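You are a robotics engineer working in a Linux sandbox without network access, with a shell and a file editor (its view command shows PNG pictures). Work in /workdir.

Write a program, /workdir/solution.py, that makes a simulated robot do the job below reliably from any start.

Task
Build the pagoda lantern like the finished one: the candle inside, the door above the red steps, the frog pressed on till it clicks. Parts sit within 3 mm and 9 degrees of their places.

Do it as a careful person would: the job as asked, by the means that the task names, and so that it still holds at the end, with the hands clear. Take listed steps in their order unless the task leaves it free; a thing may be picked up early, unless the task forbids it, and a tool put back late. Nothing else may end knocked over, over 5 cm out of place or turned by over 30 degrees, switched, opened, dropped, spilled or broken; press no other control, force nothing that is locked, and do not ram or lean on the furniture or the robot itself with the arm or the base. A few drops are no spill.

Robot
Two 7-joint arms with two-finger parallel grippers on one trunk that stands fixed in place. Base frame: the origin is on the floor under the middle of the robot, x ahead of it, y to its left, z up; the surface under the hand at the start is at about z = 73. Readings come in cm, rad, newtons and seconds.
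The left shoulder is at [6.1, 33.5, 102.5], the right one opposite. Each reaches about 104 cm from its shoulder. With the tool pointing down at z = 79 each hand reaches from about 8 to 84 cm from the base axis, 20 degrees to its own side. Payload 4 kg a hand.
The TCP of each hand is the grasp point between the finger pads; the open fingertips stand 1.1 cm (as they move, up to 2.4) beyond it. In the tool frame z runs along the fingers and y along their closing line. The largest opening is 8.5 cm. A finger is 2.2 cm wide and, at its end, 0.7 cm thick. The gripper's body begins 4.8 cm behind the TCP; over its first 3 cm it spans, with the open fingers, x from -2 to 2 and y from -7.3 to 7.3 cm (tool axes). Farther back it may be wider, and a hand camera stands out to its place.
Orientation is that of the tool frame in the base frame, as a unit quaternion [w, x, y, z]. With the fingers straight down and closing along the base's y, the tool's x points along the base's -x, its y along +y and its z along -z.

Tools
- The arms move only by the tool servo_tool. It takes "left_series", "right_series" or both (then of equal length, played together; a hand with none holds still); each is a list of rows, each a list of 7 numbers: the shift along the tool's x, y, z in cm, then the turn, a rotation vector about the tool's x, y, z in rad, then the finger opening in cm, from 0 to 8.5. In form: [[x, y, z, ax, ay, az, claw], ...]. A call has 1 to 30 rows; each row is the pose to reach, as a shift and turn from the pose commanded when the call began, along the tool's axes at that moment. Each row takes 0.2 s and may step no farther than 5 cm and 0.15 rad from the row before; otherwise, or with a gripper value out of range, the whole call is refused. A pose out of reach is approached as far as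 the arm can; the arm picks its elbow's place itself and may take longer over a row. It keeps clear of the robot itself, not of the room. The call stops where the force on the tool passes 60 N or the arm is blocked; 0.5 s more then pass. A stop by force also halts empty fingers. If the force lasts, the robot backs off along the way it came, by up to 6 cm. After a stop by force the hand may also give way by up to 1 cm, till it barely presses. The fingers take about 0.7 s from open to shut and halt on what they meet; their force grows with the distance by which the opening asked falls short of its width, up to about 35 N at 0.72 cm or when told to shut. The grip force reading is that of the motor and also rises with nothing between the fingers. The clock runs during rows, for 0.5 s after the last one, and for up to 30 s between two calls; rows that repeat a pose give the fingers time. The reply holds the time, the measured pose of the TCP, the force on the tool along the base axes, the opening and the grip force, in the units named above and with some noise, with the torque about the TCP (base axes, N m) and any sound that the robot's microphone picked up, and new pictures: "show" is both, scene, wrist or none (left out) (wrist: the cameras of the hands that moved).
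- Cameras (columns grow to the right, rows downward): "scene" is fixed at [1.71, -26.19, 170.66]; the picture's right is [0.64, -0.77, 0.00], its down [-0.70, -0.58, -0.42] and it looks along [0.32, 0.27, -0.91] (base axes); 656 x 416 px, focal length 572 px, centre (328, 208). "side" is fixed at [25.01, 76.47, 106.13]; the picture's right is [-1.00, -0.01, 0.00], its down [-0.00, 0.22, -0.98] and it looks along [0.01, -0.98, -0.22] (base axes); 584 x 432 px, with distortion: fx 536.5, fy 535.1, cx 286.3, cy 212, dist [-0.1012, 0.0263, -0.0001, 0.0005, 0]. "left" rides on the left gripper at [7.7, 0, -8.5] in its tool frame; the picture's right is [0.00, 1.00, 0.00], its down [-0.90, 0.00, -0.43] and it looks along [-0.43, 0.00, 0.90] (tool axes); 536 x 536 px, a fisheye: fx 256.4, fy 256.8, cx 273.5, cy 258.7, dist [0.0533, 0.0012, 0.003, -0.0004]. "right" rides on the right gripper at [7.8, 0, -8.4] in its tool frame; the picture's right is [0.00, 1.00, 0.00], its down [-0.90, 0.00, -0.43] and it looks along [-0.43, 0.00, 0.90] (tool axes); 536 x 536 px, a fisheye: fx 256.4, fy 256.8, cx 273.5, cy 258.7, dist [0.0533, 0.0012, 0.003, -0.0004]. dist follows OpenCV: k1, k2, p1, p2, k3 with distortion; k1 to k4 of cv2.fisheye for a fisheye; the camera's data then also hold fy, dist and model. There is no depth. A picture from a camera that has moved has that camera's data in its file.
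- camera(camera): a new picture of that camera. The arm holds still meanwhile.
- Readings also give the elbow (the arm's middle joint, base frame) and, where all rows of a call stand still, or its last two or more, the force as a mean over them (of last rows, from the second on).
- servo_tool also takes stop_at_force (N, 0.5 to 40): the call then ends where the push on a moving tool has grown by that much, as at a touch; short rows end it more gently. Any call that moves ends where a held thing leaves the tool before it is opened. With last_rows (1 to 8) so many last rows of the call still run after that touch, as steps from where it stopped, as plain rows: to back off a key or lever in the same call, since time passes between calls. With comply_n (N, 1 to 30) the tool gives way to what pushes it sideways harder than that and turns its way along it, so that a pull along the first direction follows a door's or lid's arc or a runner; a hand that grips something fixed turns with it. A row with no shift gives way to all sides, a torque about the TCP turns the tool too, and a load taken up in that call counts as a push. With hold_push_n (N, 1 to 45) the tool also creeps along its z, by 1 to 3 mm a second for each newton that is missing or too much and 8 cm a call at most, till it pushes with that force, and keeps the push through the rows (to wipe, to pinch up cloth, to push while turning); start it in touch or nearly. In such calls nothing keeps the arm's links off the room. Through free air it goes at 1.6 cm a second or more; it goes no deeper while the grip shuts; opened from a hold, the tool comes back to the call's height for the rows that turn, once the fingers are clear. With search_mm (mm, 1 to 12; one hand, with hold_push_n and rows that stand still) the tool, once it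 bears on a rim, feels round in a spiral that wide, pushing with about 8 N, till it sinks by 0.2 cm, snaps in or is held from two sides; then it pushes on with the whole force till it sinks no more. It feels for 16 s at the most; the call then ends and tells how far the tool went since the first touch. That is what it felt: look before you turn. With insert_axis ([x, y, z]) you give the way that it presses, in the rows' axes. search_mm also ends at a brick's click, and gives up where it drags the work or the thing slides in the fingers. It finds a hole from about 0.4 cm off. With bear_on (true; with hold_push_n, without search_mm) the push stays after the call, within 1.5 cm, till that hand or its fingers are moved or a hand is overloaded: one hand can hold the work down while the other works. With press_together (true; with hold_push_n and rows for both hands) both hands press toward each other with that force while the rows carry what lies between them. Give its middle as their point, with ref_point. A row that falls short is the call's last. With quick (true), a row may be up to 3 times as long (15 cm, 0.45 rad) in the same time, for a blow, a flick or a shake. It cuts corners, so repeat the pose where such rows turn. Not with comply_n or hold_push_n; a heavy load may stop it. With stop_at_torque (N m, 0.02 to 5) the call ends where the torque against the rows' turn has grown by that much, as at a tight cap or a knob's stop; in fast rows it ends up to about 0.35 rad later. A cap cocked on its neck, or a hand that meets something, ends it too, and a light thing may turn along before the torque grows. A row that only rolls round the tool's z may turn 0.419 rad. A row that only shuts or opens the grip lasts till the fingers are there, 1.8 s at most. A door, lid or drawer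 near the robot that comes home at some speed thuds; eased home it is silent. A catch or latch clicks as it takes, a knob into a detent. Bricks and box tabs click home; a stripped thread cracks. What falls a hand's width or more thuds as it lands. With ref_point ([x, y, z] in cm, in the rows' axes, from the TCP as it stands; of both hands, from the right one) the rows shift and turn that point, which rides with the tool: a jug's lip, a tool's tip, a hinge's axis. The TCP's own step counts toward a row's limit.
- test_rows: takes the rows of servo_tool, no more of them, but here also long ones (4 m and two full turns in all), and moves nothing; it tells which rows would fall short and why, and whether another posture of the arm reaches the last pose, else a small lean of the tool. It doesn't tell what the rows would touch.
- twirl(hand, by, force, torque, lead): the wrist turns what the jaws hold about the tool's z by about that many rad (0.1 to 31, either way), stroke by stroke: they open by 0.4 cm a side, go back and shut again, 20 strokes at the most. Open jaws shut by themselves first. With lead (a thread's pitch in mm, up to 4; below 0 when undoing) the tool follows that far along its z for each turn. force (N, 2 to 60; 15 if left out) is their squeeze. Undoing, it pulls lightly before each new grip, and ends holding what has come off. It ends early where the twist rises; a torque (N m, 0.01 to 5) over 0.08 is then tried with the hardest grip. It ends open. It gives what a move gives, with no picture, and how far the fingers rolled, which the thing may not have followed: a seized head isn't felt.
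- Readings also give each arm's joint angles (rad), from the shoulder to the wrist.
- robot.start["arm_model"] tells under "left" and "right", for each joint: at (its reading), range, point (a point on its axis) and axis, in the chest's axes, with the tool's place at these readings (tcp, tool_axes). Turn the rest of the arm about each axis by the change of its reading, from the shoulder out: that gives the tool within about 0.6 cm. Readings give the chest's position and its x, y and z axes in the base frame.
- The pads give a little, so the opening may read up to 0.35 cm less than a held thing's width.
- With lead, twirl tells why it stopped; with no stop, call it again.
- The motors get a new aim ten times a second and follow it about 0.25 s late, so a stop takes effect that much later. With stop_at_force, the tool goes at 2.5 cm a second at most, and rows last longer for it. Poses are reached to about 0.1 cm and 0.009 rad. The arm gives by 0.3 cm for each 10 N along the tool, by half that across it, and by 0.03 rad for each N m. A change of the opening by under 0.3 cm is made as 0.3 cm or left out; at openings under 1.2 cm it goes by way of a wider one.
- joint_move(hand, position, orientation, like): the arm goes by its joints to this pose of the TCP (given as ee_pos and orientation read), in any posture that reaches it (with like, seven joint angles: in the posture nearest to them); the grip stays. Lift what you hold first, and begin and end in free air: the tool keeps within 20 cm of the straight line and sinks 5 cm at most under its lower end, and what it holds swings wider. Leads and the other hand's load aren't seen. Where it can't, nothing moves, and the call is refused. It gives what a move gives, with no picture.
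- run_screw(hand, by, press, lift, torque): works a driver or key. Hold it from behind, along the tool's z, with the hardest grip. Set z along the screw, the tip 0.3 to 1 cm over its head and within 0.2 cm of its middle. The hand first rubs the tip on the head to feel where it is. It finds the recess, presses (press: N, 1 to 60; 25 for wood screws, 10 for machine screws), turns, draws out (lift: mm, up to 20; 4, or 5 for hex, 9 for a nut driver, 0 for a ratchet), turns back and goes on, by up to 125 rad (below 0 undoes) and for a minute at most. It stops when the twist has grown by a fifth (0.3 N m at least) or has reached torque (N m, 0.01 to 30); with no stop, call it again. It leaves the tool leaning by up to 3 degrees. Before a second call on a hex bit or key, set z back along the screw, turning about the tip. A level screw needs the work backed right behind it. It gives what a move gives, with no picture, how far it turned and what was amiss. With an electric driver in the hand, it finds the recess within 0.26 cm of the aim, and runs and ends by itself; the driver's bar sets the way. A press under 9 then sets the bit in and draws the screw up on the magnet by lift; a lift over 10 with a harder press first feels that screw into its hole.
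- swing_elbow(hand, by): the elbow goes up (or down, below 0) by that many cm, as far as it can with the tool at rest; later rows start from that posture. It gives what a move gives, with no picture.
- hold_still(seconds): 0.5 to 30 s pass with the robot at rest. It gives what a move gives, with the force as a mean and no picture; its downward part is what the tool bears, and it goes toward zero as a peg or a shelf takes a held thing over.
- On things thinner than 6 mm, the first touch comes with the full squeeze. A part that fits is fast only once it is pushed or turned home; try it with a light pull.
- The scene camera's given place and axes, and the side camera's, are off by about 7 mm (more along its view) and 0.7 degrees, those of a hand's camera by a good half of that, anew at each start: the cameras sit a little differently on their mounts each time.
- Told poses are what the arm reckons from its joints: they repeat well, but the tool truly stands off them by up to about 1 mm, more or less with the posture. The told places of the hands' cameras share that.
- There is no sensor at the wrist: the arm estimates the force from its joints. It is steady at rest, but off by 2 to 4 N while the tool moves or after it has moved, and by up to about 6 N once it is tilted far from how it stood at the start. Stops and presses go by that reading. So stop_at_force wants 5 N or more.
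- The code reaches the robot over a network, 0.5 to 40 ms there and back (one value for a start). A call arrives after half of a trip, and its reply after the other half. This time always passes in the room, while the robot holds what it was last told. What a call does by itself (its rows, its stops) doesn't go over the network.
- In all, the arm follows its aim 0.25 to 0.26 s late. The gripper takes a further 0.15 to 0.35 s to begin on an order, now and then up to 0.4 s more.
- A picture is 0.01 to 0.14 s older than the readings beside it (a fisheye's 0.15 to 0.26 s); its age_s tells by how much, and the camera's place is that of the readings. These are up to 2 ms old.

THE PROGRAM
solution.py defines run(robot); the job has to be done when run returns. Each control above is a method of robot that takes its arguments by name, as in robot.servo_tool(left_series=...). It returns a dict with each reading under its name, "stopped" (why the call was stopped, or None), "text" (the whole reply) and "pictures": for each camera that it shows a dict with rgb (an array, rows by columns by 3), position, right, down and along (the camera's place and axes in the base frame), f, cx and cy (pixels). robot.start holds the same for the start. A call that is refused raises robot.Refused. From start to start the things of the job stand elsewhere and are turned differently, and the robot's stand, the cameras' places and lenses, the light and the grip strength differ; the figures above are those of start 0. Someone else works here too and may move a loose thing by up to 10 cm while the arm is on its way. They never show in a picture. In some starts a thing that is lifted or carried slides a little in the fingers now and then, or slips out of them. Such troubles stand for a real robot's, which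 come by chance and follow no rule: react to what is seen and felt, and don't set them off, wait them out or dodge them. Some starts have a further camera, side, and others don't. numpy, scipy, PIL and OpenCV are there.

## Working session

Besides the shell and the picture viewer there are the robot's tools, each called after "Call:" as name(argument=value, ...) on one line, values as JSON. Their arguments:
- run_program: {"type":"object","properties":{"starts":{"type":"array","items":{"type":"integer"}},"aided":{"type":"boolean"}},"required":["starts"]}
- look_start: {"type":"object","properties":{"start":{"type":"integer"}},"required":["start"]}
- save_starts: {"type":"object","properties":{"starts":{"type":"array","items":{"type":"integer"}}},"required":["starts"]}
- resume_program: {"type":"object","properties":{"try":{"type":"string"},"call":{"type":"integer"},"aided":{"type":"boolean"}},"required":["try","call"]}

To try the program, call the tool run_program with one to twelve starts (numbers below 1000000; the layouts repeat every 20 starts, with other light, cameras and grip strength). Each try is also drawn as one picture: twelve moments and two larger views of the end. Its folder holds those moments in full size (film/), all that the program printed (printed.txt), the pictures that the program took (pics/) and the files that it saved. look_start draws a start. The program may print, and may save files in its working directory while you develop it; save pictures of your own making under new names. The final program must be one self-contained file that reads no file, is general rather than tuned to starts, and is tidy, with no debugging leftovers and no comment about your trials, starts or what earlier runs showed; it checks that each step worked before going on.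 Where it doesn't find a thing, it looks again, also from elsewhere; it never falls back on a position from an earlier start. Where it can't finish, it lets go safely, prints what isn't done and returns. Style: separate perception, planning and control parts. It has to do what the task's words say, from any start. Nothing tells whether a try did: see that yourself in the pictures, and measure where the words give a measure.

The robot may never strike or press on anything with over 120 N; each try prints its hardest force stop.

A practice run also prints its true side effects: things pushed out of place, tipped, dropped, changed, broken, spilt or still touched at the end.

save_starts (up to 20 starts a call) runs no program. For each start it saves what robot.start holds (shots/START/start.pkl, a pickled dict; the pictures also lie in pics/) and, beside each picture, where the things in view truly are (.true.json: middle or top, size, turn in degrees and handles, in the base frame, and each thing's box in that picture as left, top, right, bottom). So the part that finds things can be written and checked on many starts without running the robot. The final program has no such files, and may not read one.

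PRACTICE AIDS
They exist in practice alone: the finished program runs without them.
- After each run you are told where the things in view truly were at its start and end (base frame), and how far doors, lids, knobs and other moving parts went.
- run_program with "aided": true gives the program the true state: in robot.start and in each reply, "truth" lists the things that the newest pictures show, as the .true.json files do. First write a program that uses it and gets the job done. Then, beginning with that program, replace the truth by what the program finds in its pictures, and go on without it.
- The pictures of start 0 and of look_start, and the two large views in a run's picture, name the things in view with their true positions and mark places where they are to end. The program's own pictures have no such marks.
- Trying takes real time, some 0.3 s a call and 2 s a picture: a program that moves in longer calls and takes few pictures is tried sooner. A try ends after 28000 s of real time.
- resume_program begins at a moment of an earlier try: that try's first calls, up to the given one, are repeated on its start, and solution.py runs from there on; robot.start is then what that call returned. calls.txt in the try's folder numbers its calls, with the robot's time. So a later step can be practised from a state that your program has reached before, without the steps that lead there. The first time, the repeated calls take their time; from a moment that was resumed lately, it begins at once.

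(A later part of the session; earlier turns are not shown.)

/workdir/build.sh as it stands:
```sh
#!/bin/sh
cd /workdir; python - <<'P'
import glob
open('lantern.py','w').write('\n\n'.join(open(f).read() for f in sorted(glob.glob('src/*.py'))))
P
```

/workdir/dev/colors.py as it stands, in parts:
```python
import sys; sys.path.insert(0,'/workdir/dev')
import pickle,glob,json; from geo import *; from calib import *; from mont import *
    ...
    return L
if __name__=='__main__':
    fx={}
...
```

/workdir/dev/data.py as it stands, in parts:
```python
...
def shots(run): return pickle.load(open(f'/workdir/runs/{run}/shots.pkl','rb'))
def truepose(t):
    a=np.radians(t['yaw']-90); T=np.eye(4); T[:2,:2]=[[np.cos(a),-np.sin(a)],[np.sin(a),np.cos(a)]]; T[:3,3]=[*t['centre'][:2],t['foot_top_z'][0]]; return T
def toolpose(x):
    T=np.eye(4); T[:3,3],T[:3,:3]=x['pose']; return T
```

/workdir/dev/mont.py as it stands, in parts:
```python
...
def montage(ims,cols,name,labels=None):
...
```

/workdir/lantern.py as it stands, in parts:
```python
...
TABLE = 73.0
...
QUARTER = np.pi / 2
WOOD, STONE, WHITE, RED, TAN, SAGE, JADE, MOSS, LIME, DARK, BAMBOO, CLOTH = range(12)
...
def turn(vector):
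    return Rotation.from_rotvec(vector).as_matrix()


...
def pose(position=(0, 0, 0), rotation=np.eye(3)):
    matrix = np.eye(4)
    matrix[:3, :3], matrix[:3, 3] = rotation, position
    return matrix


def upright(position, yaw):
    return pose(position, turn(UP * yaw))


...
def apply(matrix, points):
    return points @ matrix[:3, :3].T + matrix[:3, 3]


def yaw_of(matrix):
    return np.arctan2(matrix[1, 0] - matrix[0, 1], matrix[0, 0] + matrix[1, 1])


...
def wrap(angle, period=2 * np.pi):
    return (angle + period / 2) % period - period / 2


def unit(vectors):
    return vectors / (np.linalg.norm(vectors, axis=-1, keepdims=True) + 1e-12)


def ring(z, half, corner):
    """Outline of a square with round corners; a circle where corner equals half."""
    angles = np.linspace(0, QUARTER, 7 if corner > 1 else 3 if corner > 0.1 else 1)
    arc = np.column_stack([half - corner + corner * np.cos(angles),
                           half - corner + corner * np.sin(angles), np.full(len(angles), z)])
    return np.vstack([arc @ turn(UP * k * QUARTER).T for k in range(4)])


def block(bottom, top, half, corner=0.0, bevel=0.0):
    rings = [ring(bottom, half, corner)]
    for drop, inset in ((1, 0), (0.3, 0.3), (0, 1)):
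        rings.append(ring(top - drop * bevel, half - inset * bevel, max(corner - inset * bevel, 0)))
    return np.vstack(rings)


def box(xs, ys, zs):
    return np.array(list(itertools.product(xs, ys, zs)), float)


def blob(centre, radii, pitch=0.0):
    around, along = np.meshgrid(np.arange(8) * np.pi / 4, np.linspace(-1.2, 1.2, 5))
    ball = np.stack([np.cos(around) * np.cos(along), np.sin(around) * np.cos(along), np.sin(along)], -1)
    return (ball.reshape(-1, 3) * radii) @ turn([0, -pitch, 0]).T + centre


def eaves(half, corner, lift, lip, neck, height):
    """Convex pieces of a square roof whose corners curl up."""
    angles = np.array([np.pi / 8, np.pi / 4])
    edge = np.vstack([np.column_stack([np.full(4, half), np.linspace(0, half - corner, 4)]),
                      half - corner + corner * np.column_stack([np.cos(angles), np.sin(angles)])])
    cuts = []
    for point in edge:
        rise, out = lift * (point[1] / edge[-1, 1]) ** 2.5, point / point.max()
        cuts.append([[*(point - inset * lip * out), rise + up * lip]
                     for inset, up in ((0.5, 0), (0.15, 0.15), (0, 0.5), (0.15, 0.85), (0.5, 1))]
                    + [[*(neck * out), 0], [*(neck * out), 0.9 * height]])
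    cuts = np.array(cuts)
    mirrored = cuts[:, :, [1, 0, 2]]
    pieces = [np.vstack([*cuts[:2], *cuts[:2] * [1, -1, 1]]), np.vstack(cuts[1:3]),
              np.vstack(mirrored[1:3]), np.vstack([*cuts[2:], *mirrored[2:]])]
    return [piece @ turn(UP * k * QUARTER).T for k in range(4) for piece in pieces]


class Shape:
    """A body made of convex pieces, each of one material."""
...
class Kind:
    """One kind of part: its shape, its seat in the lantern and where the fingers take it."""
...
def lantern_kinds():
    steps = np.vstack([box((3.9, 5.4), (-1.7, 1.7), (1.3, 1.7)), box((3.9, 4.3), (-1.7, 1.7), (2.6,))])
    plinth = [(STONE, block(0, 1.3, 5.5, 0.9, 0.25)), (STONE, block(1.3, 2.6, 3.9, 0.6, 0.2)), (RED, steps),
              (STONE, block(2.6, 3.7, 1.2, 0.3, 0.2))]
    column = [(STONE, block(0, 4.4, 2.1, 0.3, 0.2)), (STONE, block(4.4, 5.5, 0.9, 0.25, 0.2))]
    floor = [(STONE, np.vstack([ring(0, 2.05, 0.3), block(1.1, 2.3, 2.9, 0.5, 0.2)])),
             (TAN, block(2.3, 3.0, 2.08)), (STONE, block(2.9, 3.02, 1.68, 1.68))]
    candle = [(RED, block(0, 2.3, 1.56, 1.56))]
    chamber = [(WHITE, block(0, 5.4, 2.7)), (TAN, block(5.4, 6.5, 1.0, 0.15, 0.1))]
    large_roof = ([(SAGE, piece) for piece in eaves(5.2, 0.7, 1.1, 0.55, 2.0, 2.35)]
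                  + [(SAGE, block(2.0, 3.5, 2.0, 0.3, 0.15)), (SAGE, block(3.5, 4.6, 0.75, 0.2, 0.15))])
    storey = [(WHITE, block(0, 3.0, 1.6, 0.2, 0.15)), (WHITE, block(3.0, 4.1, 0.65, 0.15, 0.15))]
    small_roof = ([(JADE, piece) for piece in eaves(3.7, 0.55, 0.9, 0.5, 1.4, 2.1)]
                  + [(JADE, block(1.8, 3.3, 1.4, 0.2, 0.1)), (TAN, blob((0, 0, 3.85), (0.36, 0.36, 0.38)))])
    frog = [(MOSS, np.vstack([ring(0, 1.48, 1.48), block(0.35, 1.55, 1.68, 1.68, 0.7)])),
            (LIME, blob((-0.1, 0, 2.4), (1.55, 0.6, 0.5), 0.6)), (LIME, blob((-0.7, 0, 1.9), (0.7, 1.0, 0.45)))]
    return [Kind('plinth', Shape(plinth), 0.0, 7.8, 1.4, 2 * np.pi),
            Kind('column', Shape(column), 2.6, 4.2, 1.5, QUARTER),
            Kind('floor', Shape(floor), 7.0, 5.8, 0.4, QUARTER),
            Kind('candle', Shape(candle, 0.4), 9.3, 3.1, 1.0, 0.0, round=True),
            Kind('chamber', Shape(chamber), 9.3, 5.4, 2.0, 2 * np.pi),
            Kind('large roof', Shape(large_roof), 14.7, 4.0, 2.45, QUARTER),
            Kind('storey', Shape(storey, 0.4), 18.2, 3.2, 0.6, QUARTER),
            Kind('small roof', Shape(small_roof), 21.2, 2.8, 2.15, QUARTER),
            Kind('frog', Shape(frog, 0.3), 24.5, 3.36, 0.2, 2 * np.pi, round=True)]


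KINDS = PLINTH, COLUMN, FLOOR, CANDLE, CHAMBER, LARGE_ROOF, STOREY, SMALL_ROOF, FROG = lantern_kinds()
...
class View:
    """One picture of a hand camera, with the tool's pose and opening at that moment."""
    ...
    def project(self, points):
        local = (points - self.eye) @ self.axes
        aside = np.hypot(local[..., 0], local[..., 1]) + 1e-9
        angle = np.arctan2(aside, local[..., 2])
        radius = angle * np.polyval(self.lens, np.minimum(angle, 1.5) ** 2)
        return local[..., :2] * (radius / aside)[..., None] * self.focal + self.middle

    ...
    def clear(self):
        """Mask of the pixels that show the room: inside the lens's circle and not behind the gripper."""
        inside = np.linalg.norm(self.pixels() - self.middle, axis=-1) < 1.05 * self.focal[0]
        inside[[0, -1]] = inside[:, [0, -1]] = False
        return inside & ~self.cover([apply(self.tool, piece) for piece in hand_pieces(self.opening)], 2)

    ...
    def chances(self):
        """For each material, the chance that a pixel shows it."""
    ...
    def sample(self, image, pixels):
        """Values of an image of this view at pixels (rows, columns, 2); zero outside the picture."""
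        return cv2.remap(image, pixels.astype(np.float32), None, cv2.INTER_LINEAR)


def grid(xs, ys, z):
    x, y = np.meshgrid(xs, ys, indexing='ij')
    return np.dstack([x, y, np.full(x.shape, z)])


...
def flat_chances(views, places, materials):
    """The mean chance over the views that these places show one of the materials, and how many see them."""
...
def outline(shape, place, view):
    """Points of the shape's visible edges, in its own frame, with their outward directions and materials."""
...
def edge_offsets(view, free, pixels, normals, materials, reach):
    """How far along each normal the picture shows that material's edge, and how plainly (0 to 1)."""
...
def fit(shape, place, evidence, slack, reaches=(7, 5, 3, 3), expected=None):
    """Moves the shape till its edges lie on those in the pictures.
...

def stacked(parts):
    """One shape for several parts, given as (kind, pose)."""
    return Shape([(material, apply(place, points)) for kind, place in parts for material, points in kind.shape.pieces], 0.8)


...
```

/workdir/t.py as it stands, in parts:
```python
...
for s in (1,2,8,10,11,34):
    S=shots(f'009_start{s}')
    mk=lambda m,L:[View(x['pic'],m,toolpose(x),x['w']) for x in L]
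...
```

View /workdir/pics/m.png

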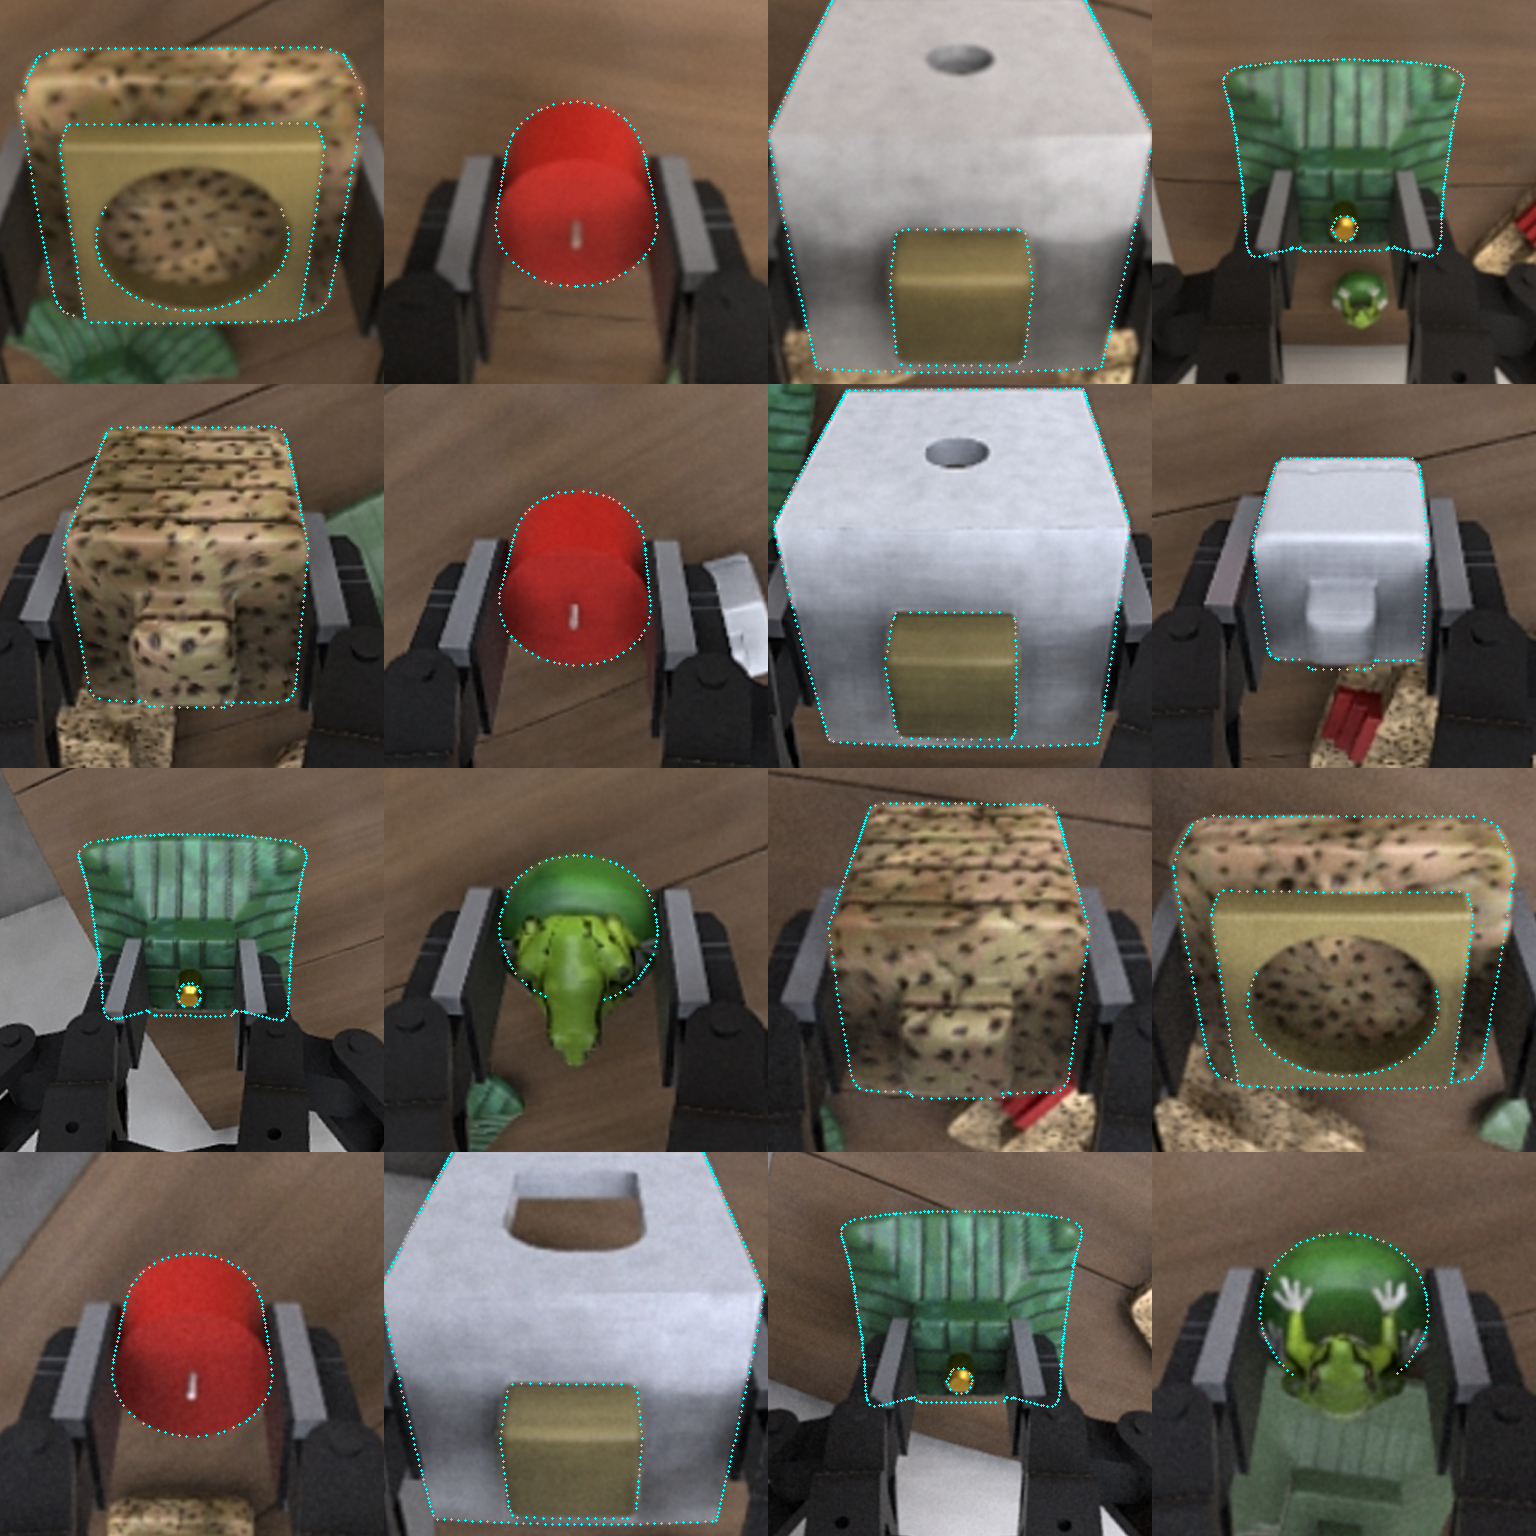

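```bash
cd /workdir; cat > dev/tune.py <<'E'
import sys; sys.path.insert(0,'/workdir/dev'); sys.path.insert(0,'/workdir')
from lantern import *; from data import *
import lantern
Shape._sample_skin=lambda *a:None
np.set_printoptions(precision=2,suppress=True,linewidth=200)
def blk(z0,z1,half,corner,bevel,foot):
    P=block(z0+max(foot,.01),z1,half,corner,bevel); return np.vstack([P,ring(z0,half-max(foot,.01)*.7,max(corner-foot*.7,0))])
B={0:(lambda half,corner,top,bevel,foot,sy,sx,sz,sb:[(STONE,blk(0,top,half,corner,bevel,foot)),(STONE,block(1.3,2.6,3.9,.6,.2)),(RED,np.vstack([box((3.9,sx),(-sy,sy),(1.3,sz)),box((3.9,sb),(-sy,sy),(2.6,))])),(STONE,block(2.6,3.7,1.2,.3,.2))],[5.5,.9,1.3,.25,.05,1.7,5.4,1.7,4.3]),
1:(lambda half,corner,top,bevel,foot:[(STONE,blk(0,top,half,corner,bevel,foot)),(STONE,block(4.4,5.5,.9,.25,.2))],[2.1,.3,4.4,.2,.05]),
2:(lambda half,corner,waist,top,bevel,rim,rimtop:[(STONE,np.vstack([ring(0,2.05,.3),block(waist,top,half,corner,bevel)])),(TAN,block(top,rimtop,rim))],[2.9,.5,1.1,2.3,.2,2.08,3.]),
3:(lambda r,top:[(RED,block(0,top,r,r))],[1.56,2.3]),
4:(lambda half,top,peg,pt:[(WHITE,block(0,top,half)),(TAN,block(top,pt,peg,.15,.1))],[2.7,5.4,1.,6.5]),
5:(lambda half,corner,lift,lip,z:[(SAGE,p+[0,0,z]) for p in eaves(half,corner,lift,lip,2.,2.35)]+[(SAGE,block(2.,3.5,2.,.3,.15)),(SAGE,block(3.5,4.6,.75,.2,.15))],[5.2,.7,1.1,.55,0]),
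6:(lambda half,corner,top,bevel,foot:[(WHITE,blk(0,top,half,corner,bevel,foot)),(WHITE,block(3.,4.1,.65,.15,.15))],[1.6,.2,3.,.15,.05]),
7:(lambda half,corner,lift,lip,z:[(JADE,p+[0,0,z]) for p in eaves(half,corner,lift,lip,1.4,2.1)]+[(JADE,block(1.8,3.3,1.4,.2,.1)),(TAN,blob((0,0,3.85),(.36,.36,.38)))],[3.7,.55,.9,.5,0]),
8:(lambda r,low,top,bevel,foot:[(MOSS,np.vstack([ring(0,foot,foot),block(low,top,r,r,bevel)])),(LIME,blob((-.1,0,2.4),(1.55,.6,.5),.6)),(LIME,blob((-.7,0,1.9),(.7,1.,.45)))],[1.68,.35,1.55,.7,1.48])}
def load():
    M=pickle.load(open('/workdir/dev/mounts9.pkl','rb')); M.pop(9,None); f0=pickle.load(open('/workdir/dev/fix0.pkl','rb'))
    L=[(x,M[s]) for s in M if s!=12 for x in shots(f'009_start{s}') if x['tag'].split()[0] in('cal','pre','held')]
    L+=[(x,np.array(f0[x['hand']])) for x in shots('002_start0')]
    return L
class Ev: pass
if __name__=='__main__':
  L=load()
  for i in map(int,sys.argv[1:]):
    k=KINDS[i]; name=[n for n in NAMES if NAMES[n]==i][0]; obs=[]
    for x,m in L:
        t=[t for t in x['truth'] if t['name']==name]
        if not t or t[0]['tilt']>1: continue
        tp=truepose(t[0]); tp[2,3]=max(tp[2,3],t[0]['centre'][2]-KINDS[i].shape.corners[:,2].max()/2) if tp[2,3]>74 else 73
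        v=View(x['pic'],m,toolpose(x),x['w']); c=apply(tp,k.shape.centre); d=np.linalg.norm(c-v.eye)
        u=v.project(c).astype(int)
        if d<21+3*(i in(0,5)) and unit(c-v.eye)@v.axes[:,2]>.75 and v.clear[u[1],u[0]]: obs.append((v,tp,x['tag']))
    obs=[obs[j] for j in np.random.default_rng(0).permutation(len(obs))[:30]]
    f,p=B[i]; p=np.array(p); names=f.__code__.co_varnames[:len(p)]
    def measure(sh):
        out=[]
        for j,(v,tp,tag) in enumerate(obs):
            e=Ev(); e.views=[v]; e.free=[v.clear]
            Q,_=fit(sh,tp,e,np.array([.15,.15,.07,.002,.002,.02]),(5,3))
            pts,o,mat=outline(sh,Q,v); px=v.project(apply(Q,pts)); n=unit(v.project(apply(Q,pts+.02*o))-px)
            off,w=edge_offsets(v,v.clear,px,n,mat,3); out.append((v,Q,px+n*off[:,None],n,w,tp))
        return out
    for it in range(3):
        meas=measure(Shape(f(*p)))
        def resid(p,dq=np.zeros(6)):
            sh=Shape(f(*p)) if not isinstance(p,Shape) else p; R=[]
            for v,Q,px,n,w,tp in meas:
                Q=Q@pose(dq[:3],turn(dq[3:]))
                pts,o,_=outline(sh,Q,v); q=v.project(apply(Q,pts)); nn=unit(v.project(apply(Q,pts+.02*o))-q)
                j=(np.linalg.norm(px[:,None]-q,axis=2)+4*(1-n@nn.T)).argmin(1); R.append(((px-q[j])*nn[j]).sum(1))
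            return R
        sh=Shape(f(*p)); r0=resid(sh); h=.04
        J=[[(a-b)/(2*h) for a,b in zip(resid(p+h*e),resid(p-h*e))] for e in np.eye(len(p))]
        K=[[(a-b)/(2*s) for a,b in zip(resid(sh,s*e),resid(sh,-s*e))] for e,s in zip(np.eye(6)[[0,1,2,5]],(.04,.04,.04,.01))]
        H=np.eye(len(p))/.15**2; g=np.zeros(len(p))
        for j,(v,Q,px,n,w,tp) in enumerate(meas):
            A=np.clip(np.array([a[j] for a in J]).T,-50,50); N=np.array([a[j] for a in K]).T; W=.15*w/(1+r0[j]**2)
            pr=np.diag(np.array([.15,.15,.07,.02])**-2.); D=np.linalg.inv(tp)@Q; d=np.array([*D[:3,3],yaw_of(D)])
            Hn=N.T*W@N+pr; C=A.T*W@N
            H+=A.T*W@A-C@np.linalg.solve(Hn,C.T); g+=-(A.T*W@r0[j])+C@np.linalg.solve(Hn,N.T*W@r0[j]+pr@d)
        p=p+np.clip(np.linalg.solve(H,g),-.15,.15)
        rr=np.concatenate(r0); ww=np.concatenate([m[4] for m in meas])
        print(k.name,len(obs),'err',round(float((np.minimum(abs(rr),2)*ww).sum()/ww.sum()),3),'dz',np.mean([m[1][2,3]-m[5][2,3] for m in meas]).round(2),dict(zip(names,p.round(2).tolist())),flush=True)
E
(timeout 550 python dev/tune.py 0 1 2 3 4 6 > /tmp/a.txt 2>&1 &  timeout 550 python dev/tune.py 8 7 5 > /tmp/b.txt 2>&1; wait); cat /tmp/a.txt /tmp/b.txt
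```

```text
plinth 9 err 0.647 dz -0.07 {'half': 5.48, 'corner': 0.98, 'top': 1.24, 'bevel': 0.24, 'foot': 0.1, 'sy': 1.59, 'sx': 5.52, 'sz': 1.63, 'sb': 4.24}
plinth 9 err 0.429 dz -0.01 {'half': 5.46, 'corner': 1.01, 'top': 1.26, 'bevel': 0.2, 'foot': 0.12, 'sy': 1.56, 'sx': 5.57, 'sz': 1.57, 'sb': 4.16}
plinth 9 err 0.38 dz -0.02 {'half': 5.46, 'corner': 0.99, 'top': 1.26, 'bevel': 0.2, 'foot': 0.12, 'sy': 1.56, 'sx': 5.59, 'sz': 1.52, 'sb': 4.1}
column 18 err 0.527 dz -0.03 {'half': 2.08, 'corner': 0.35, 'top': 4.42, 'bevel': 0.18, 'foot': 0.09}
column 18 err 0.417 dz -0.01 {'half': 2.08, 'corner': 0.38, 'top': 4.43, 'bevel': 0.19, 'foot': 0.12}
column 18 err 0.406 dz -0.01 {'half': 2.08, 'corner': 0.39, 'top': 4.43, 'bevel': 0.19, 'foot': 0.12}
floor 26 err 0.632 dz -0.08 {'half': 2.88, 'corner': 0.51, 'waist': 1.13, 'top': 2.28, 'bevel': 0.17, 'rim': 2.05, 'rimtop': 2.96}
floor 26 err 0.448 dz -0.02 {'half': 2.88, 'corner': 0.53, 'waist': 1.14, 'top': 2.27, 'bevel': 0.17, 'rim': 2.04, 'rimtop': 2.94}
floor 26 err 0.435 dz -0.01 {'half': 2.88, 'corner': 0.54, 'waist': 1.15, 'top': 2.26, 'bevel': 0.17, 'rim': 2.04, 'rimtop': 2.93}
candle 25 err 0.304 dz -0.01 {'r': 1.54, 'top': 2.32}
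candle 25 err 0.248 dz 0.0 {'r': 1.54, 'top': 2.33}
candle 25 err 0.251 dz 0.0 {'r': 1.54, 'top': 2.32}
chamber 26 err 0.249 dz -0.03 {'half': 2.69, 'top': 5.4, 'peg': 1.01, 'pt': 6.44}
chamber 26 err 0.218 dz -0.01 {'half': 2.69, 'top': 5.4, 'peg': 1.01, 'pt': 6.43}
chamber 26 err 0.217 dz -0.01 {'half': 2.69, 'top': 5.4, 'peg': 1.02, 'pt': 6.42}
storey 17 err 0.357 dz 0.0 {'half': 1.61, 'corner': 0.28, 'top': 3.02, 'bevel': 0.16, 'foot': 0.07}
storey 17 err 0.291 dz -0.0 {'half': 1.62, 'corner': 0.33, 'top': 3.03, 'bevel': 0.15, 'foot': 0.13}
storey 17 err 0.265 dz -0.0 {'half': 1.62, 'corner': 0.35, 'top': 3.04, 'bevel': 0.15, 'foot': 0.17}
frog 28 err 0.75 dz 0.01 {'r': 1.71, 'low': 0.36, 'top': 1.52, 'bevel': 0.67, 'foot': 1.55}
frog 28 err 0.629 dz 0.01 {'r': 1.71, 'low': 0.38, 'top': 1.53, 'bevel': 0.63, 'foot': 1.57}
frog 28 err 0.576 dz 0.01 {'r': 1.71, 'low': 0.41, 'top': 1.55, 'bevel': 0.59, 'foot': 1.58}
small roof 15 err 0.677 dz 0.06 {'half': 3.73, 'corner': 0.65, 'lift': 0.76, 'lip': 0.58, 'z': 0.04}
small roof 15 err 0.404 dz 0.01 {'half': 3.74, 'corner': 0.73, 'lift': 0.71, 'lip': 0.61, 'z': 0.06}
small roof 15 err 0.331 dz -0.0 {'half': 3.74, 'corner': 0.8, 'lift': 0.69, 'lip': 0.62, 'z': 0.07}
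large roof 7 err 0.619 dz 0.06 {'half': 5.22, 'corner': 0.8, 'lift': 0.96, 'lip': 0.57, 'z': 0.1}
large roof 7 err 0.415 dz 0.02 {'half': 5.22, 'corner': 0.89, 'lift': 0.86, 'lip': 0.59, 'z': 0.15}
large roof 7 err 0.308 dz 0.01 {'half': 5.21, 'corner': 0.93, 'lift': 0.82, 'lip': 0.56, 'z': 0.21}
```

```bash
cd /workdir; python - <<'E'
s=open('src/a_shapes.py').read()
i=s.index('def block'); j=s.index('def box')
s=s[:i]+'''def block(bottom, top, half, corner=0.0, bevel=0.0, foot=0.0):
    """A square block with round corners, bevelled at its top and at its foot."""
    levels = (bottom, 0.7 * foot), (bottom + foot, 0), (top - bevel, 0), (top - 0.3 * bevel, 0.3 * bevel), (top, bevel)
    return np.vstack([ring(z, half - inset, max(corner - inset, 0)) for z, inset in levels])


'''+s[j:]
s=s.replace("def eaves(half, corner, lift, lip, neck, height):","def eaves(half, corner, hem, lift, lip, neck, height):").replace("rise, out = lift *","rise, out = hem + lift *")
i=s.index('    steps = np'); j=s.index('    return [Kind(')
s=s[:i]+'''    steps = np.vstack([box((3.9, 5.55), (-1.56, 1.56), (1.26, 1.55)), box((3.9, 4.15), (-1.56, 1.56), (2.6,))])
    plinth = [(STONE, block(0, 1.26, 5.46, 1.0, 0.2, 0.12)), (STONE, block(1.26, 2.6, 3.9, 0.7, 0.2)), (RED, steps),
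              (STONE, block(2.6, 3.7, 1.2, 0.3, 0.2))]
    column = [(STONE, block(0, 4.43, 2.08, 0.39, 0.19, 0.12)), (STONE, block(4.4, 5.5, 0.9, 0.25, 0.2))]
    floor = [(STONE, np.vstack([ring(0, 2.05, 0.3), block(1.15, 2.26, 2.88, 0.54, 0.17)])), (TAN, block(2.26, 2.93, 2.04))]
    candle = [(RED, block(0, 2.32, 1.54, 1.54))]
    chamber = [(WHITE, block(0, 5.4, 2.69)), (TAN, block(5.4, 6.43, 1.01, 0.15, 0.1))]
    large_roof = ([(SAGE, piece) for piece in eaves(5.21, 0.93, 0.2, 0.82, 0.56, 2.0, 2.35)]
                  + [(SAGE, block(2.0, 3.5, 2.0, 0.3, 0.15)), (SAGE, block(3.5, 4.6, 0.75, 0.2, 0.15))])
    storey = [(WHITE, block(0, 3.04, 1.62, 0.35, 0.15, 0.17)), (WHITE, block(3.0, 4.1, 0.65, 0.15, 0.15))]
    small_roof = ([(JADE, piece) for piece in eaves(3.74, 0.8, 0.07, 0.69, 0.62, 1.4, 2.1)]
                  + [(JADE, block(1.8, 3.3, 1.4, 0.2, 0.1)), (TAN, blob((0, 0, 3.85), (0.36, 0.36, 0.38)))])
    frog = [(MOSS, block(0, 1.55, 1.71, 1.71, 0.59, 0.3)),
            (LIME, blob((-0.1, 0, 2.4), (1.55, 0.6, 0.5), 0.6)), (LIME, blob((-0.7, 0, 1.9), (0.7, 1.0, 0.45)))]
'''+s[j:]
open('src/a_shapes.py','w').write(s)
E
./build.sh; cat > t.py <<'E'
import sys; sys.path.insert(0,'dev')
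from lantern import *; from data import *; from mont import *; from draw import *
M=pickle.load(open('dev/mounts9.pkl','rb')); f0=pickle.load(open('dev/fix0.pkl','rb'))
L=[(x,M[s]) for s in M if s not in(9,12) for x in shots(f'009_start{s}') if x['tag'].split()[0] in('cal','pre','held')]+[(x,np.array(f0[x['hand']])) for x in shots('002_start0')]
g=np.arange(-2,2.01,.05); zs=np.arange(0,3.6,.1); P=np.stack(np.meshgrid(g,g,zs,indexing='ij'),-1)
acc=[];tops=[]
class Ev: pass
for x,m in L:
    t=[t for t in x['truth'] if t['name']=='frog finial']
    if not t or t[0]['tilt']>1: continue
    tp=truepose(t[0]); v=View(x['pic'],m,toolpose(x),x['w']); c=apply(tp,FROG.shape.centre); u=v.project(c).astype(int)
    if np.linalg.norm(c-v.eye)<20 and unit(c-v.eye)@v.axes[:,2]>.75 and v.clear[u[1],u[0]]:
        e=Ev(); e.views=[v]; e.free=[v.clear]; Q,_=fit(FROG.shape,tp,e,np.array([.15,.15,.02,0,0,0]))
        px=v.project(apply(Q,P)).reshape(len(g),-1,2)
        acc.append(v.sample(v.chances[LIME]+.0*v.chances[MOSS],px).reshape(P.shape[:3]))
        tops.append([np.clip(v.sample(v.tint,v.project(apply(Q,grid(g,g,z))))*[110,90,75],0,255) for z in (1.2,1.5,2.,2.6,3.1)])
        tops[-1].append(v.sample(v.chances[[WHITE,SAGE]].sum(0),v.project(apply(Q,grid(g,g,1.5))))[...,None]*np.ones(3)*255)
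A=np.percentile(acc,25,axis=0); A=(A+A[:,::-1])/2; print(len(acc))
ims=[cv2.resize((A[:,:,k]*255).astype(np.uint8),(240,240)) for k in (15,18,21,24,27,30)]+[cv2.resize(i.astype(np.uint8),(240,240)) for i in np.mean(tops,0)]
ims+=[cv2.resize((A.max(1).T[::-1]*255).astype(np.uint8),(240,216)),cv2.resize((A.max(0).T[::-1]*255).astype(np.uint8),(240,216))]
ims=[i if i.ndim==3 else np.dstack([i]*3) for i in ims]
for i in ims:
    for a in (60,120,180): i[a,::4]=(255,0,0); i[::4,a]=(255,0,0)
montage(ims,6,'pics/m.png')
E
python t.py
```

```text
26
```

View /workdir/pics/m.png

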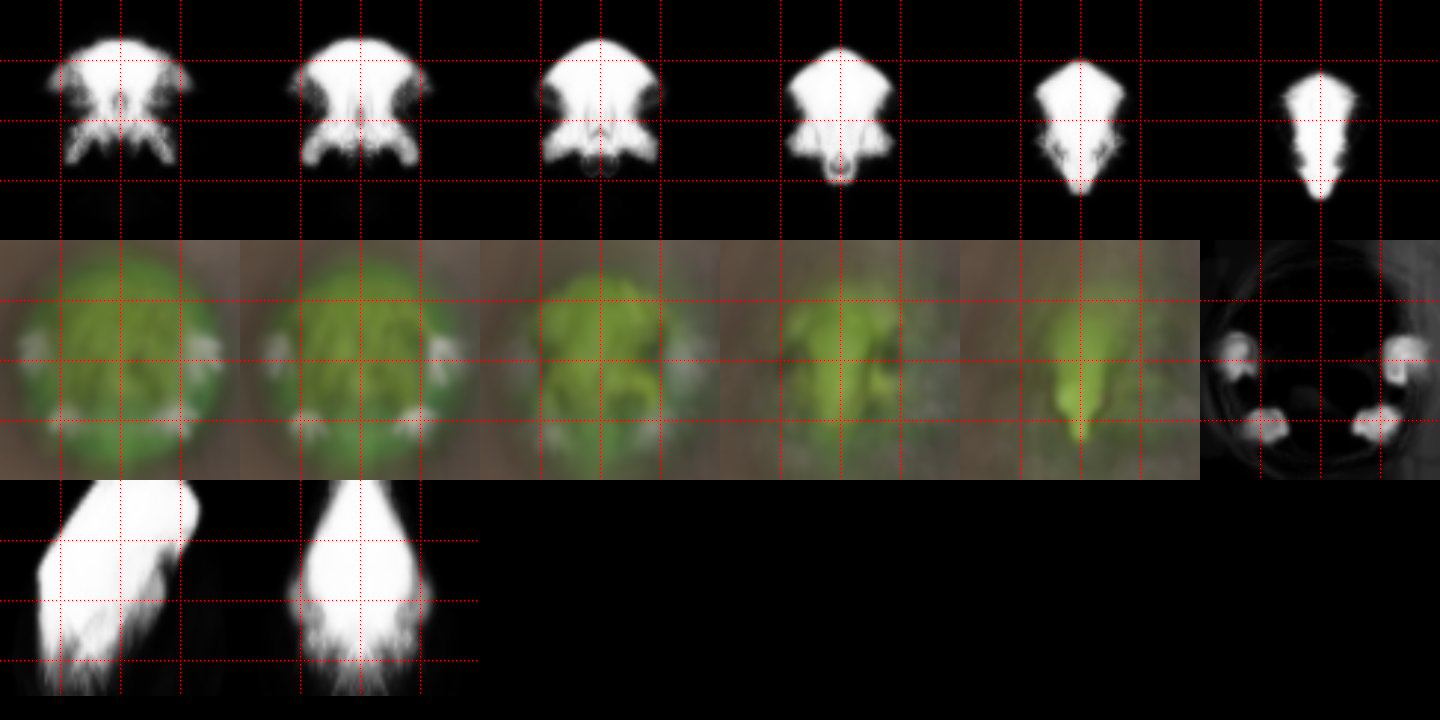

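```bash
cd /workdir; cat > t.py <<'E'
import sys; sys.path.insert(0,'dev')
from lantern import *; from data import *; from mont import *; from draw import *
M=pickle.load(open('dev/mounts9.pkl','rb')); f0=pickle.load(open('dev/fix0.pkl','rb'))
L=[(x,np.array(f0[x['hand']])) for x in shots('002_start0')]+[(x,M[s]) for s in M if s not in(9,12) for x in shots(f'009_start{s}') if x['tag'].split()[0] in('cal','pre','held','survey')]
class Ev: pass
F={0:[],1:[],2:[],3:[]}
for x,m in L:
    t=[t for t in x['truth'] if t['name']=='lantern chamber']
    if not t or t[0]['tilt']>1: continue
    tp=truepose(t[0]); v=View(x['pic'],m,toolpose(x),x['w']); c=apply(tp,CHAMBER.shape.centre); u=v.project(c).astype(int).clip(0,535)
    if unit(c-v.eye)@v.axes[:,2]>.65 and v.clear[u[1],u[0]]:
        e=Ev(); e.views=[v]; e.free=[v.clear]; Q,_=fit(CHAMBER.shape,tp,e,np.array([.3,.3,.02,0,0,0.02]))
        for k in range(4):
            P=Q@upright((0,0,0),k*QUARTER); cs=unit(v.eye-apply(P,np.array([2.7,0,2.7])))@P[:3,0]
            if cs>.2:
                g=grid(np.arange(6,0,-.05),np.arange(-3,3,.05),2.69)[...,[2,1,0]]
                im=np.clip(v.sample(v.tint,v.project(apply(P,g)))*[120,98,80],0,255).astype(np.uint8)
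                im[::20,::3]=(255,0,0); im[::3,::20]=(255,0,0)
                F[k].append((cs,np.linalg.norm(c-v.eye),im))
ims=[];lab=[]
for k in (0,1,2):
    f=sorted(F[k],key=lambda a:-a[0]); f=[f[int(i)] for i in np.linspace(0,len(f)-1,20 if k==0 else 10)]
    ims+=[a[2] for a in f]; lab+=['%.2f %d'%a[:2] for a in f]
montage(ims,10,'pics/m.png',lab)
E
python t.py
```

```text
(no output)
```

View /workdir/pics/m.png

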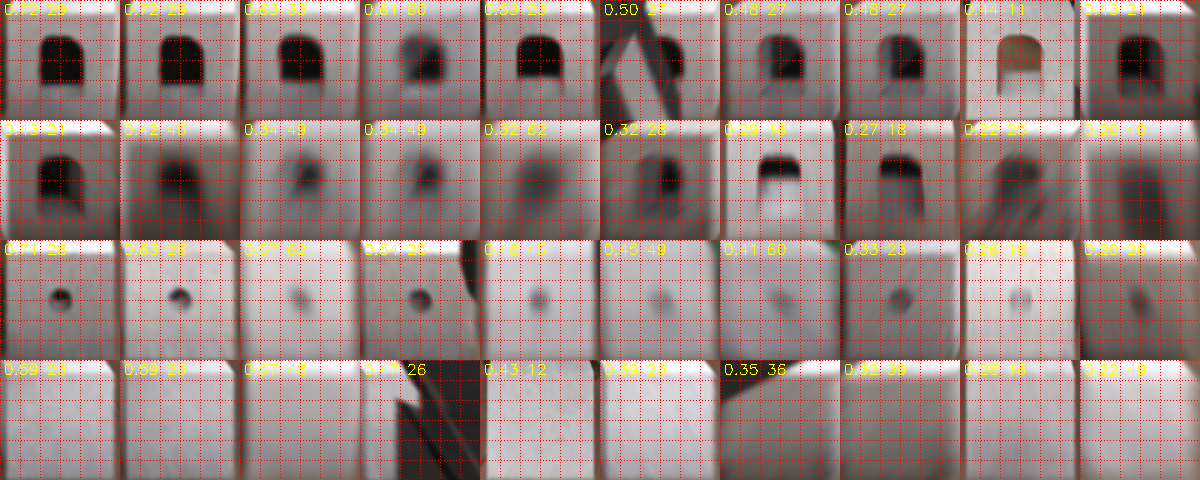

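```bash
cd /workdir; python - <<'E'
s=open('src/a_shapes.py').read()
s=s.replace("""(LIME, blob((-0.1, 0, 2.4), (1.55, 0.6, 0.5), 0.6)), (LIME, blob((-0.7, 0, 1.9), (0.7, 1.0, 0.45)))]""",
"""(LIME, blob((0.1, 0, 2.55), (1.45, 0.55, 0.55), 0.45)), (LIME, blob((-0.65, 0, 1.9), (0.7, 1.05, 0.55)))]""")
open('src/a_shapes.py','w').write(s)
s=open('src/c_find.py').read()
s=s.replace('''def stacked(parts):''','''def face_steps(place, evidence):
    """The plinth's pose, turned by quarters so that its front is where the red steps are."""
    turns = [place @ upright((0, 0, 0), k * QUARTER) for k in range(4)]
    red = [flat_chances(evidence.views, apply(each, grid([4.2, 4.6, 5.0], [-1, 0, 1], 2.0)), [RED])[0].mean() for each in turns]
    return turns[int(np.argmax(red))]


def face_door(place, evidence):
    """The chamber's pose, turned by quarters so that its front is the door; and by what margin that is so.

    The door is dark over its whole width, a side has one small window, the back is plain.
    """
    def patch(ys, zs):
        return box((2.69,), ys, zs)[None]

    patches = patch((-1.8, -1.6, 1.6, 1.8), (3.0, 3.4, 3.8)), patch((-0.7, 0.7), (3.5, 3.65, 3.8)), patch((-0.3, 0, 0.3), (2.9, 3.1, 3.3))
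    turns, costs = [place @ upright((0, 0, 0), k * QUARTER) for k in range(4)], np.zeros(4)
    for view, free in zip(evidence.views, evidence.free):
        for k, face in enumerate(turns):
            sight = view.eye - apply(face, np.array([2.69, 0, 3]))
            quality = np.clip((unit(sight) @ face[:3, 0] - 0.25) / 0.2, 0, 1) * min(1, 25 / np.linalg.norm(sight)) ** 2
            pixels = [view.project(apply(face, points)) for points in patches]
            if quality and all(view.sample(free.astype(np.float32), each).min() > 0.5 for each in pixels):
                wall, door, window = (np.log(view.sample(view.tint, each)[..., 1].mean()) for each in pixels)
                door, window = np.clip(abs(wall - door) / 0.4, 0, 1), np.clip(abs(wall - window) / 0.2, 0, 1)
                for front in range(4):
                    costs[front] += quality * (2 * (door - (k == front)) ** 2 + (window - ((k - front) % 4 != 2)) ** 2)
    return turns[int(costs.argmin())], np.sort(costs)[1] - costs.min()


def face_frog(place, evidence, within=np.pi):
    """The frog's pose, turned about its axis to fit its four pale feet and its bright green body."""
    feet = np.vstack([box(np.array([-0.15, 0, 0.15]) + x, np.array([-0.15, 0, 0.15]) + side * y, (1.5,))
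                      for x, y in ((1.07, 0.9), (-0.12, 1.38)) for side in (-1, 1)])
    body = np.array([(1.15, 0, 3.05), (0.9, 0, 3.05), (0.5, 0, 3.0), (-0.5, 0, 2.5), (-1.1, 0, 2.0), (-0.7, 0.7, 2.1), (-0.7, -0.7, 2.1)])
    turns = [place @ upright((0, 0, 0), yaw) for yaw in np.arange(-within, within, 0.02)]
    scores = sum(flat_chances(evidence.views, np.array([apply(each, points) for each in turns]), materials)[0].mean(1)
                 for points, materials in ((feet, [WHITE, SAGE]), (body, [LIME])))
    return turns[int(ndimage.gaussian_filter1d(scores, 3, mode='nearest').argmax())]


def stacked(parts):''')
open('src/c_find.py','w').write(s)
E
./build.sh; cat > t.py <<'E'
import sys; sys.path.insert(0,'dev')
from lantern import *; from data import *; from mont import *; from draw import *
np.set_printoptions(precision=2,suppress=True,linewidth=200)
M=pickle.load(open('dev/mounts9.pkl','rb')); f0=pickle.load(open('dev/fix0.pkl','rb'))
L=[(x,np.array(f0[x['hand']])) for x in shots('002_start0')]+[(x,M[s]) for s in M if s not in(9,12) for x in shots(f'009_start{s}') if x['tag'].split()[0] in('cal','pre','held','survey')]
class Ev: pass
D=[];F=[];P=[]
for x,m in L:
    v=View(x['pic'],m,toolpose(x),x['w']); e=Ev(); e.views=[v]; e.free=[v.clear]
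    for n,k in (('lantern chamber',CHAMBER),('frog finial',FROG),('lantern plinth',PLINTH)):
        t=[t for t in x['truth'] if t['name']==n]
        if not t or t[0]['tilt']>1: continue
        tp=truepose(t[0]); c=apply(tp,k.shape.centre); u=v.project(c).astype(int).clip(0,535); d=np.linalg.norm(c-v.eye)
        if unit(c-v.eye)@v.axes[:,2]>.65 and v.clear[u[1],u[0]]:
            Q,_=fit(k.shape,tp,e,np.array([.3,.3,.02,0,0,0.02]))
            if k is CHAMBER: R,mg=face_door(Q,e); D.append((round(np.degrees(wrap(yaw_of(R)-yaw_of(tp)))/90),round(mg,2)))
            elif k is FROG: R=face_frog(Q,e); F.append((round(d),round(np.degrees(wrap(yaw_of(R)-yaw_of(tp))))))
            else: R=face_steps(Q,e); P.append(round(np.degrees(wrap(yaw_of(R)-yaw_of(tp)))/90))
print('wrong',sorted(float(m) for r,m in D if r)); print('right',sorted(float(m) for r,m in D if not r)); print(sorted(F)); print(P)
for s in (1,2,8,10,11,34):
    S=shots(f'009_start{s}'); V=[View(x['pic'],M[s],toolpose(x),x['w']) for x in S[:3]]; sam=[t for x in S for t in x['truth'] if 'finished' in t['name']][0]['centre']
    G=grid(sam[0]+np.arange(5,9.1,.25),sam[1]+np.arange(-40,-10,.5),TABLE)
    print(s,np.median(flat_chances(V,G,[WOOD])[0],1),np.median(flat_chances(V,G,[WOOD,DARK,STONE])[0],1),sep='\n')
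E
python t.py
```

```text
wrong [0.0]
right [0.0, 0.0, 0.0, 0.0, 0.0, 0.0, 0.0, 0.0, 0.0, 0.0, 0.0, 0.0, 0.0, 0.0, 0.0, 0.0, 0.0, 0.0, 0.0, 0.0, 0.0, 0.0, 0.0, 0.0, 0.0, 0.0, 0.0, 0.0, 0.0, 0.0, 0.0, 0.0, 0.0, 0.0, 0.0, 0.0, 0.0, 0.0, 0.0, 0.07, 0.08, 0.17, 0.18, 0.18, 0.18, 0.2, 0.21, 0.22, 0.25, 0.34, 0.36, 0.47, 0.48, 0.5, 0.52, 0.53, 0.86, 0.86, 0.87, 0.88, 0.93, 0.96, 1.0, 1.06, 1.2, 1.59, 2.0, 2.0, 2.64, 2.65, 2.67]
[(12, 2), (12, 137), (13, -2), (15, 0), (16, 0), (16, 0), (16, 0), (16, 0), (16, 1), (16, 1), (16, 1), (16, 2), (17, 0), (17, 1), (17, 1), (17, 1), (17, 1), (17, 2), (18, -1), (18, 3), (18, 3), (19, 0), (19, 1), (19, 1), (19, 1), (19, 2), (19, 2), (20, 0), (20, 0), (20, 2), (20, 3), (21, 1), (21, 1), (21, 4), (22, -1), (23, -1), (23, -1), (23, 0), (23, 2), (23, 4), (24, 2), (24, 2), (25, -1), (25, 0), (25, 134), (26, -1), (26, 3), (27, 0), (27, 0), (28, -1), (28, 0), (28, 1), (28, 3), (28, 6), (29, -10), (30, 139), (31, 1), (33, 134), (36, -73), (36, 1), (36, 143), (40, -5), (40, 1), (42, -1), (42, -1), (42, 1), (42, 1), (42, 1), (45, 7), (47, 3), (47, 135), (48, -1), (49, 4), (50, 0), (51, -4), (51, 1), (58, 57), (59, 129), (61, -69)]
[0, 0, 0, 0, 0, 0, 0, 0, 1, 0, 0, 0, 0, 0, 0, 0, 0, 0, 0, 0, 0, 0, -1, 0, 0, 0, 0, 0, 0, 0, 0, 0, 0, -2, 0, 0, 0, 0, 0, 0, 0, 0, -2, 0, 0, 0, 0, 0, 0, 0, 0, 0, 0, 0, 0, 0, 0, -1, 0, 0, 0, 0, 0, 0, 0, 0, 0, -2]
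1
[0.98 0.98 0.98 0.95 0.87 0.56 0.2  0.02 0.   0.   0.   0.   0.   0.   0.   0.   0.  ]
[1.   1.   1.   1.   0.98 0.81 0.38 0.07 0.   0.   0.   0.   0.   0.   0.   0.   0.  ]
2
[0.96 0.96 0.96 0.95 0.87 0.6  0.2  0.02 0.   0.   0.   0.   0.   0.   0.   0.   0.  ]
[1.   1.   1.   1.   0.99 0.89 0.53 0.12 0.01 0.   0.   0.   0.   0.   0.   0.   0.  ]
8
[0.97 0.96 0.96 0.94 0.92 0.82 0.51 0.17 0.02 0.   0.   0.   0.   0.   0.   0.   0.  ]
[1.   1.   1.   1.   1.   0.98 0.83 0.48 0.11 0.01 0.   0.   0.   0.   0.   0.   0.  ]
10
[0.94 0.93 0.91 0.79 0.5  0.18 0.03 0.   0.   0.   0.   0.   0.   0.   0.   0.   0.  ]
[1.   1.   1.   0.99 0.89 0.55 0.22 0.03 0.   0.   0.   0.   0.   0.   0.   0.   0.  ]
11
[0.97 0.96 0.96 0.95 0.93 0.77 0.46 0.09 0.01 0.   0.   0.   0.   0.   0.   0.   0.  ]
[1.   1.   1.   1.   1.   0.97 0.81 0.35 0.05 0.   0.   0.   0.   0.   0.   0.   0.  ]
34
[0.96 0.95 0.95 0.95 0.93 0.84 0.63 0.28 0.03 0.   0.   0.   0.   0.   0.   0.   0.  ]
[1.   1.   1.   1.   1.   0.97 0.87 0.55 0.1  0.01 0.   0.   0.   0.   0.   0.   0.  ]
```

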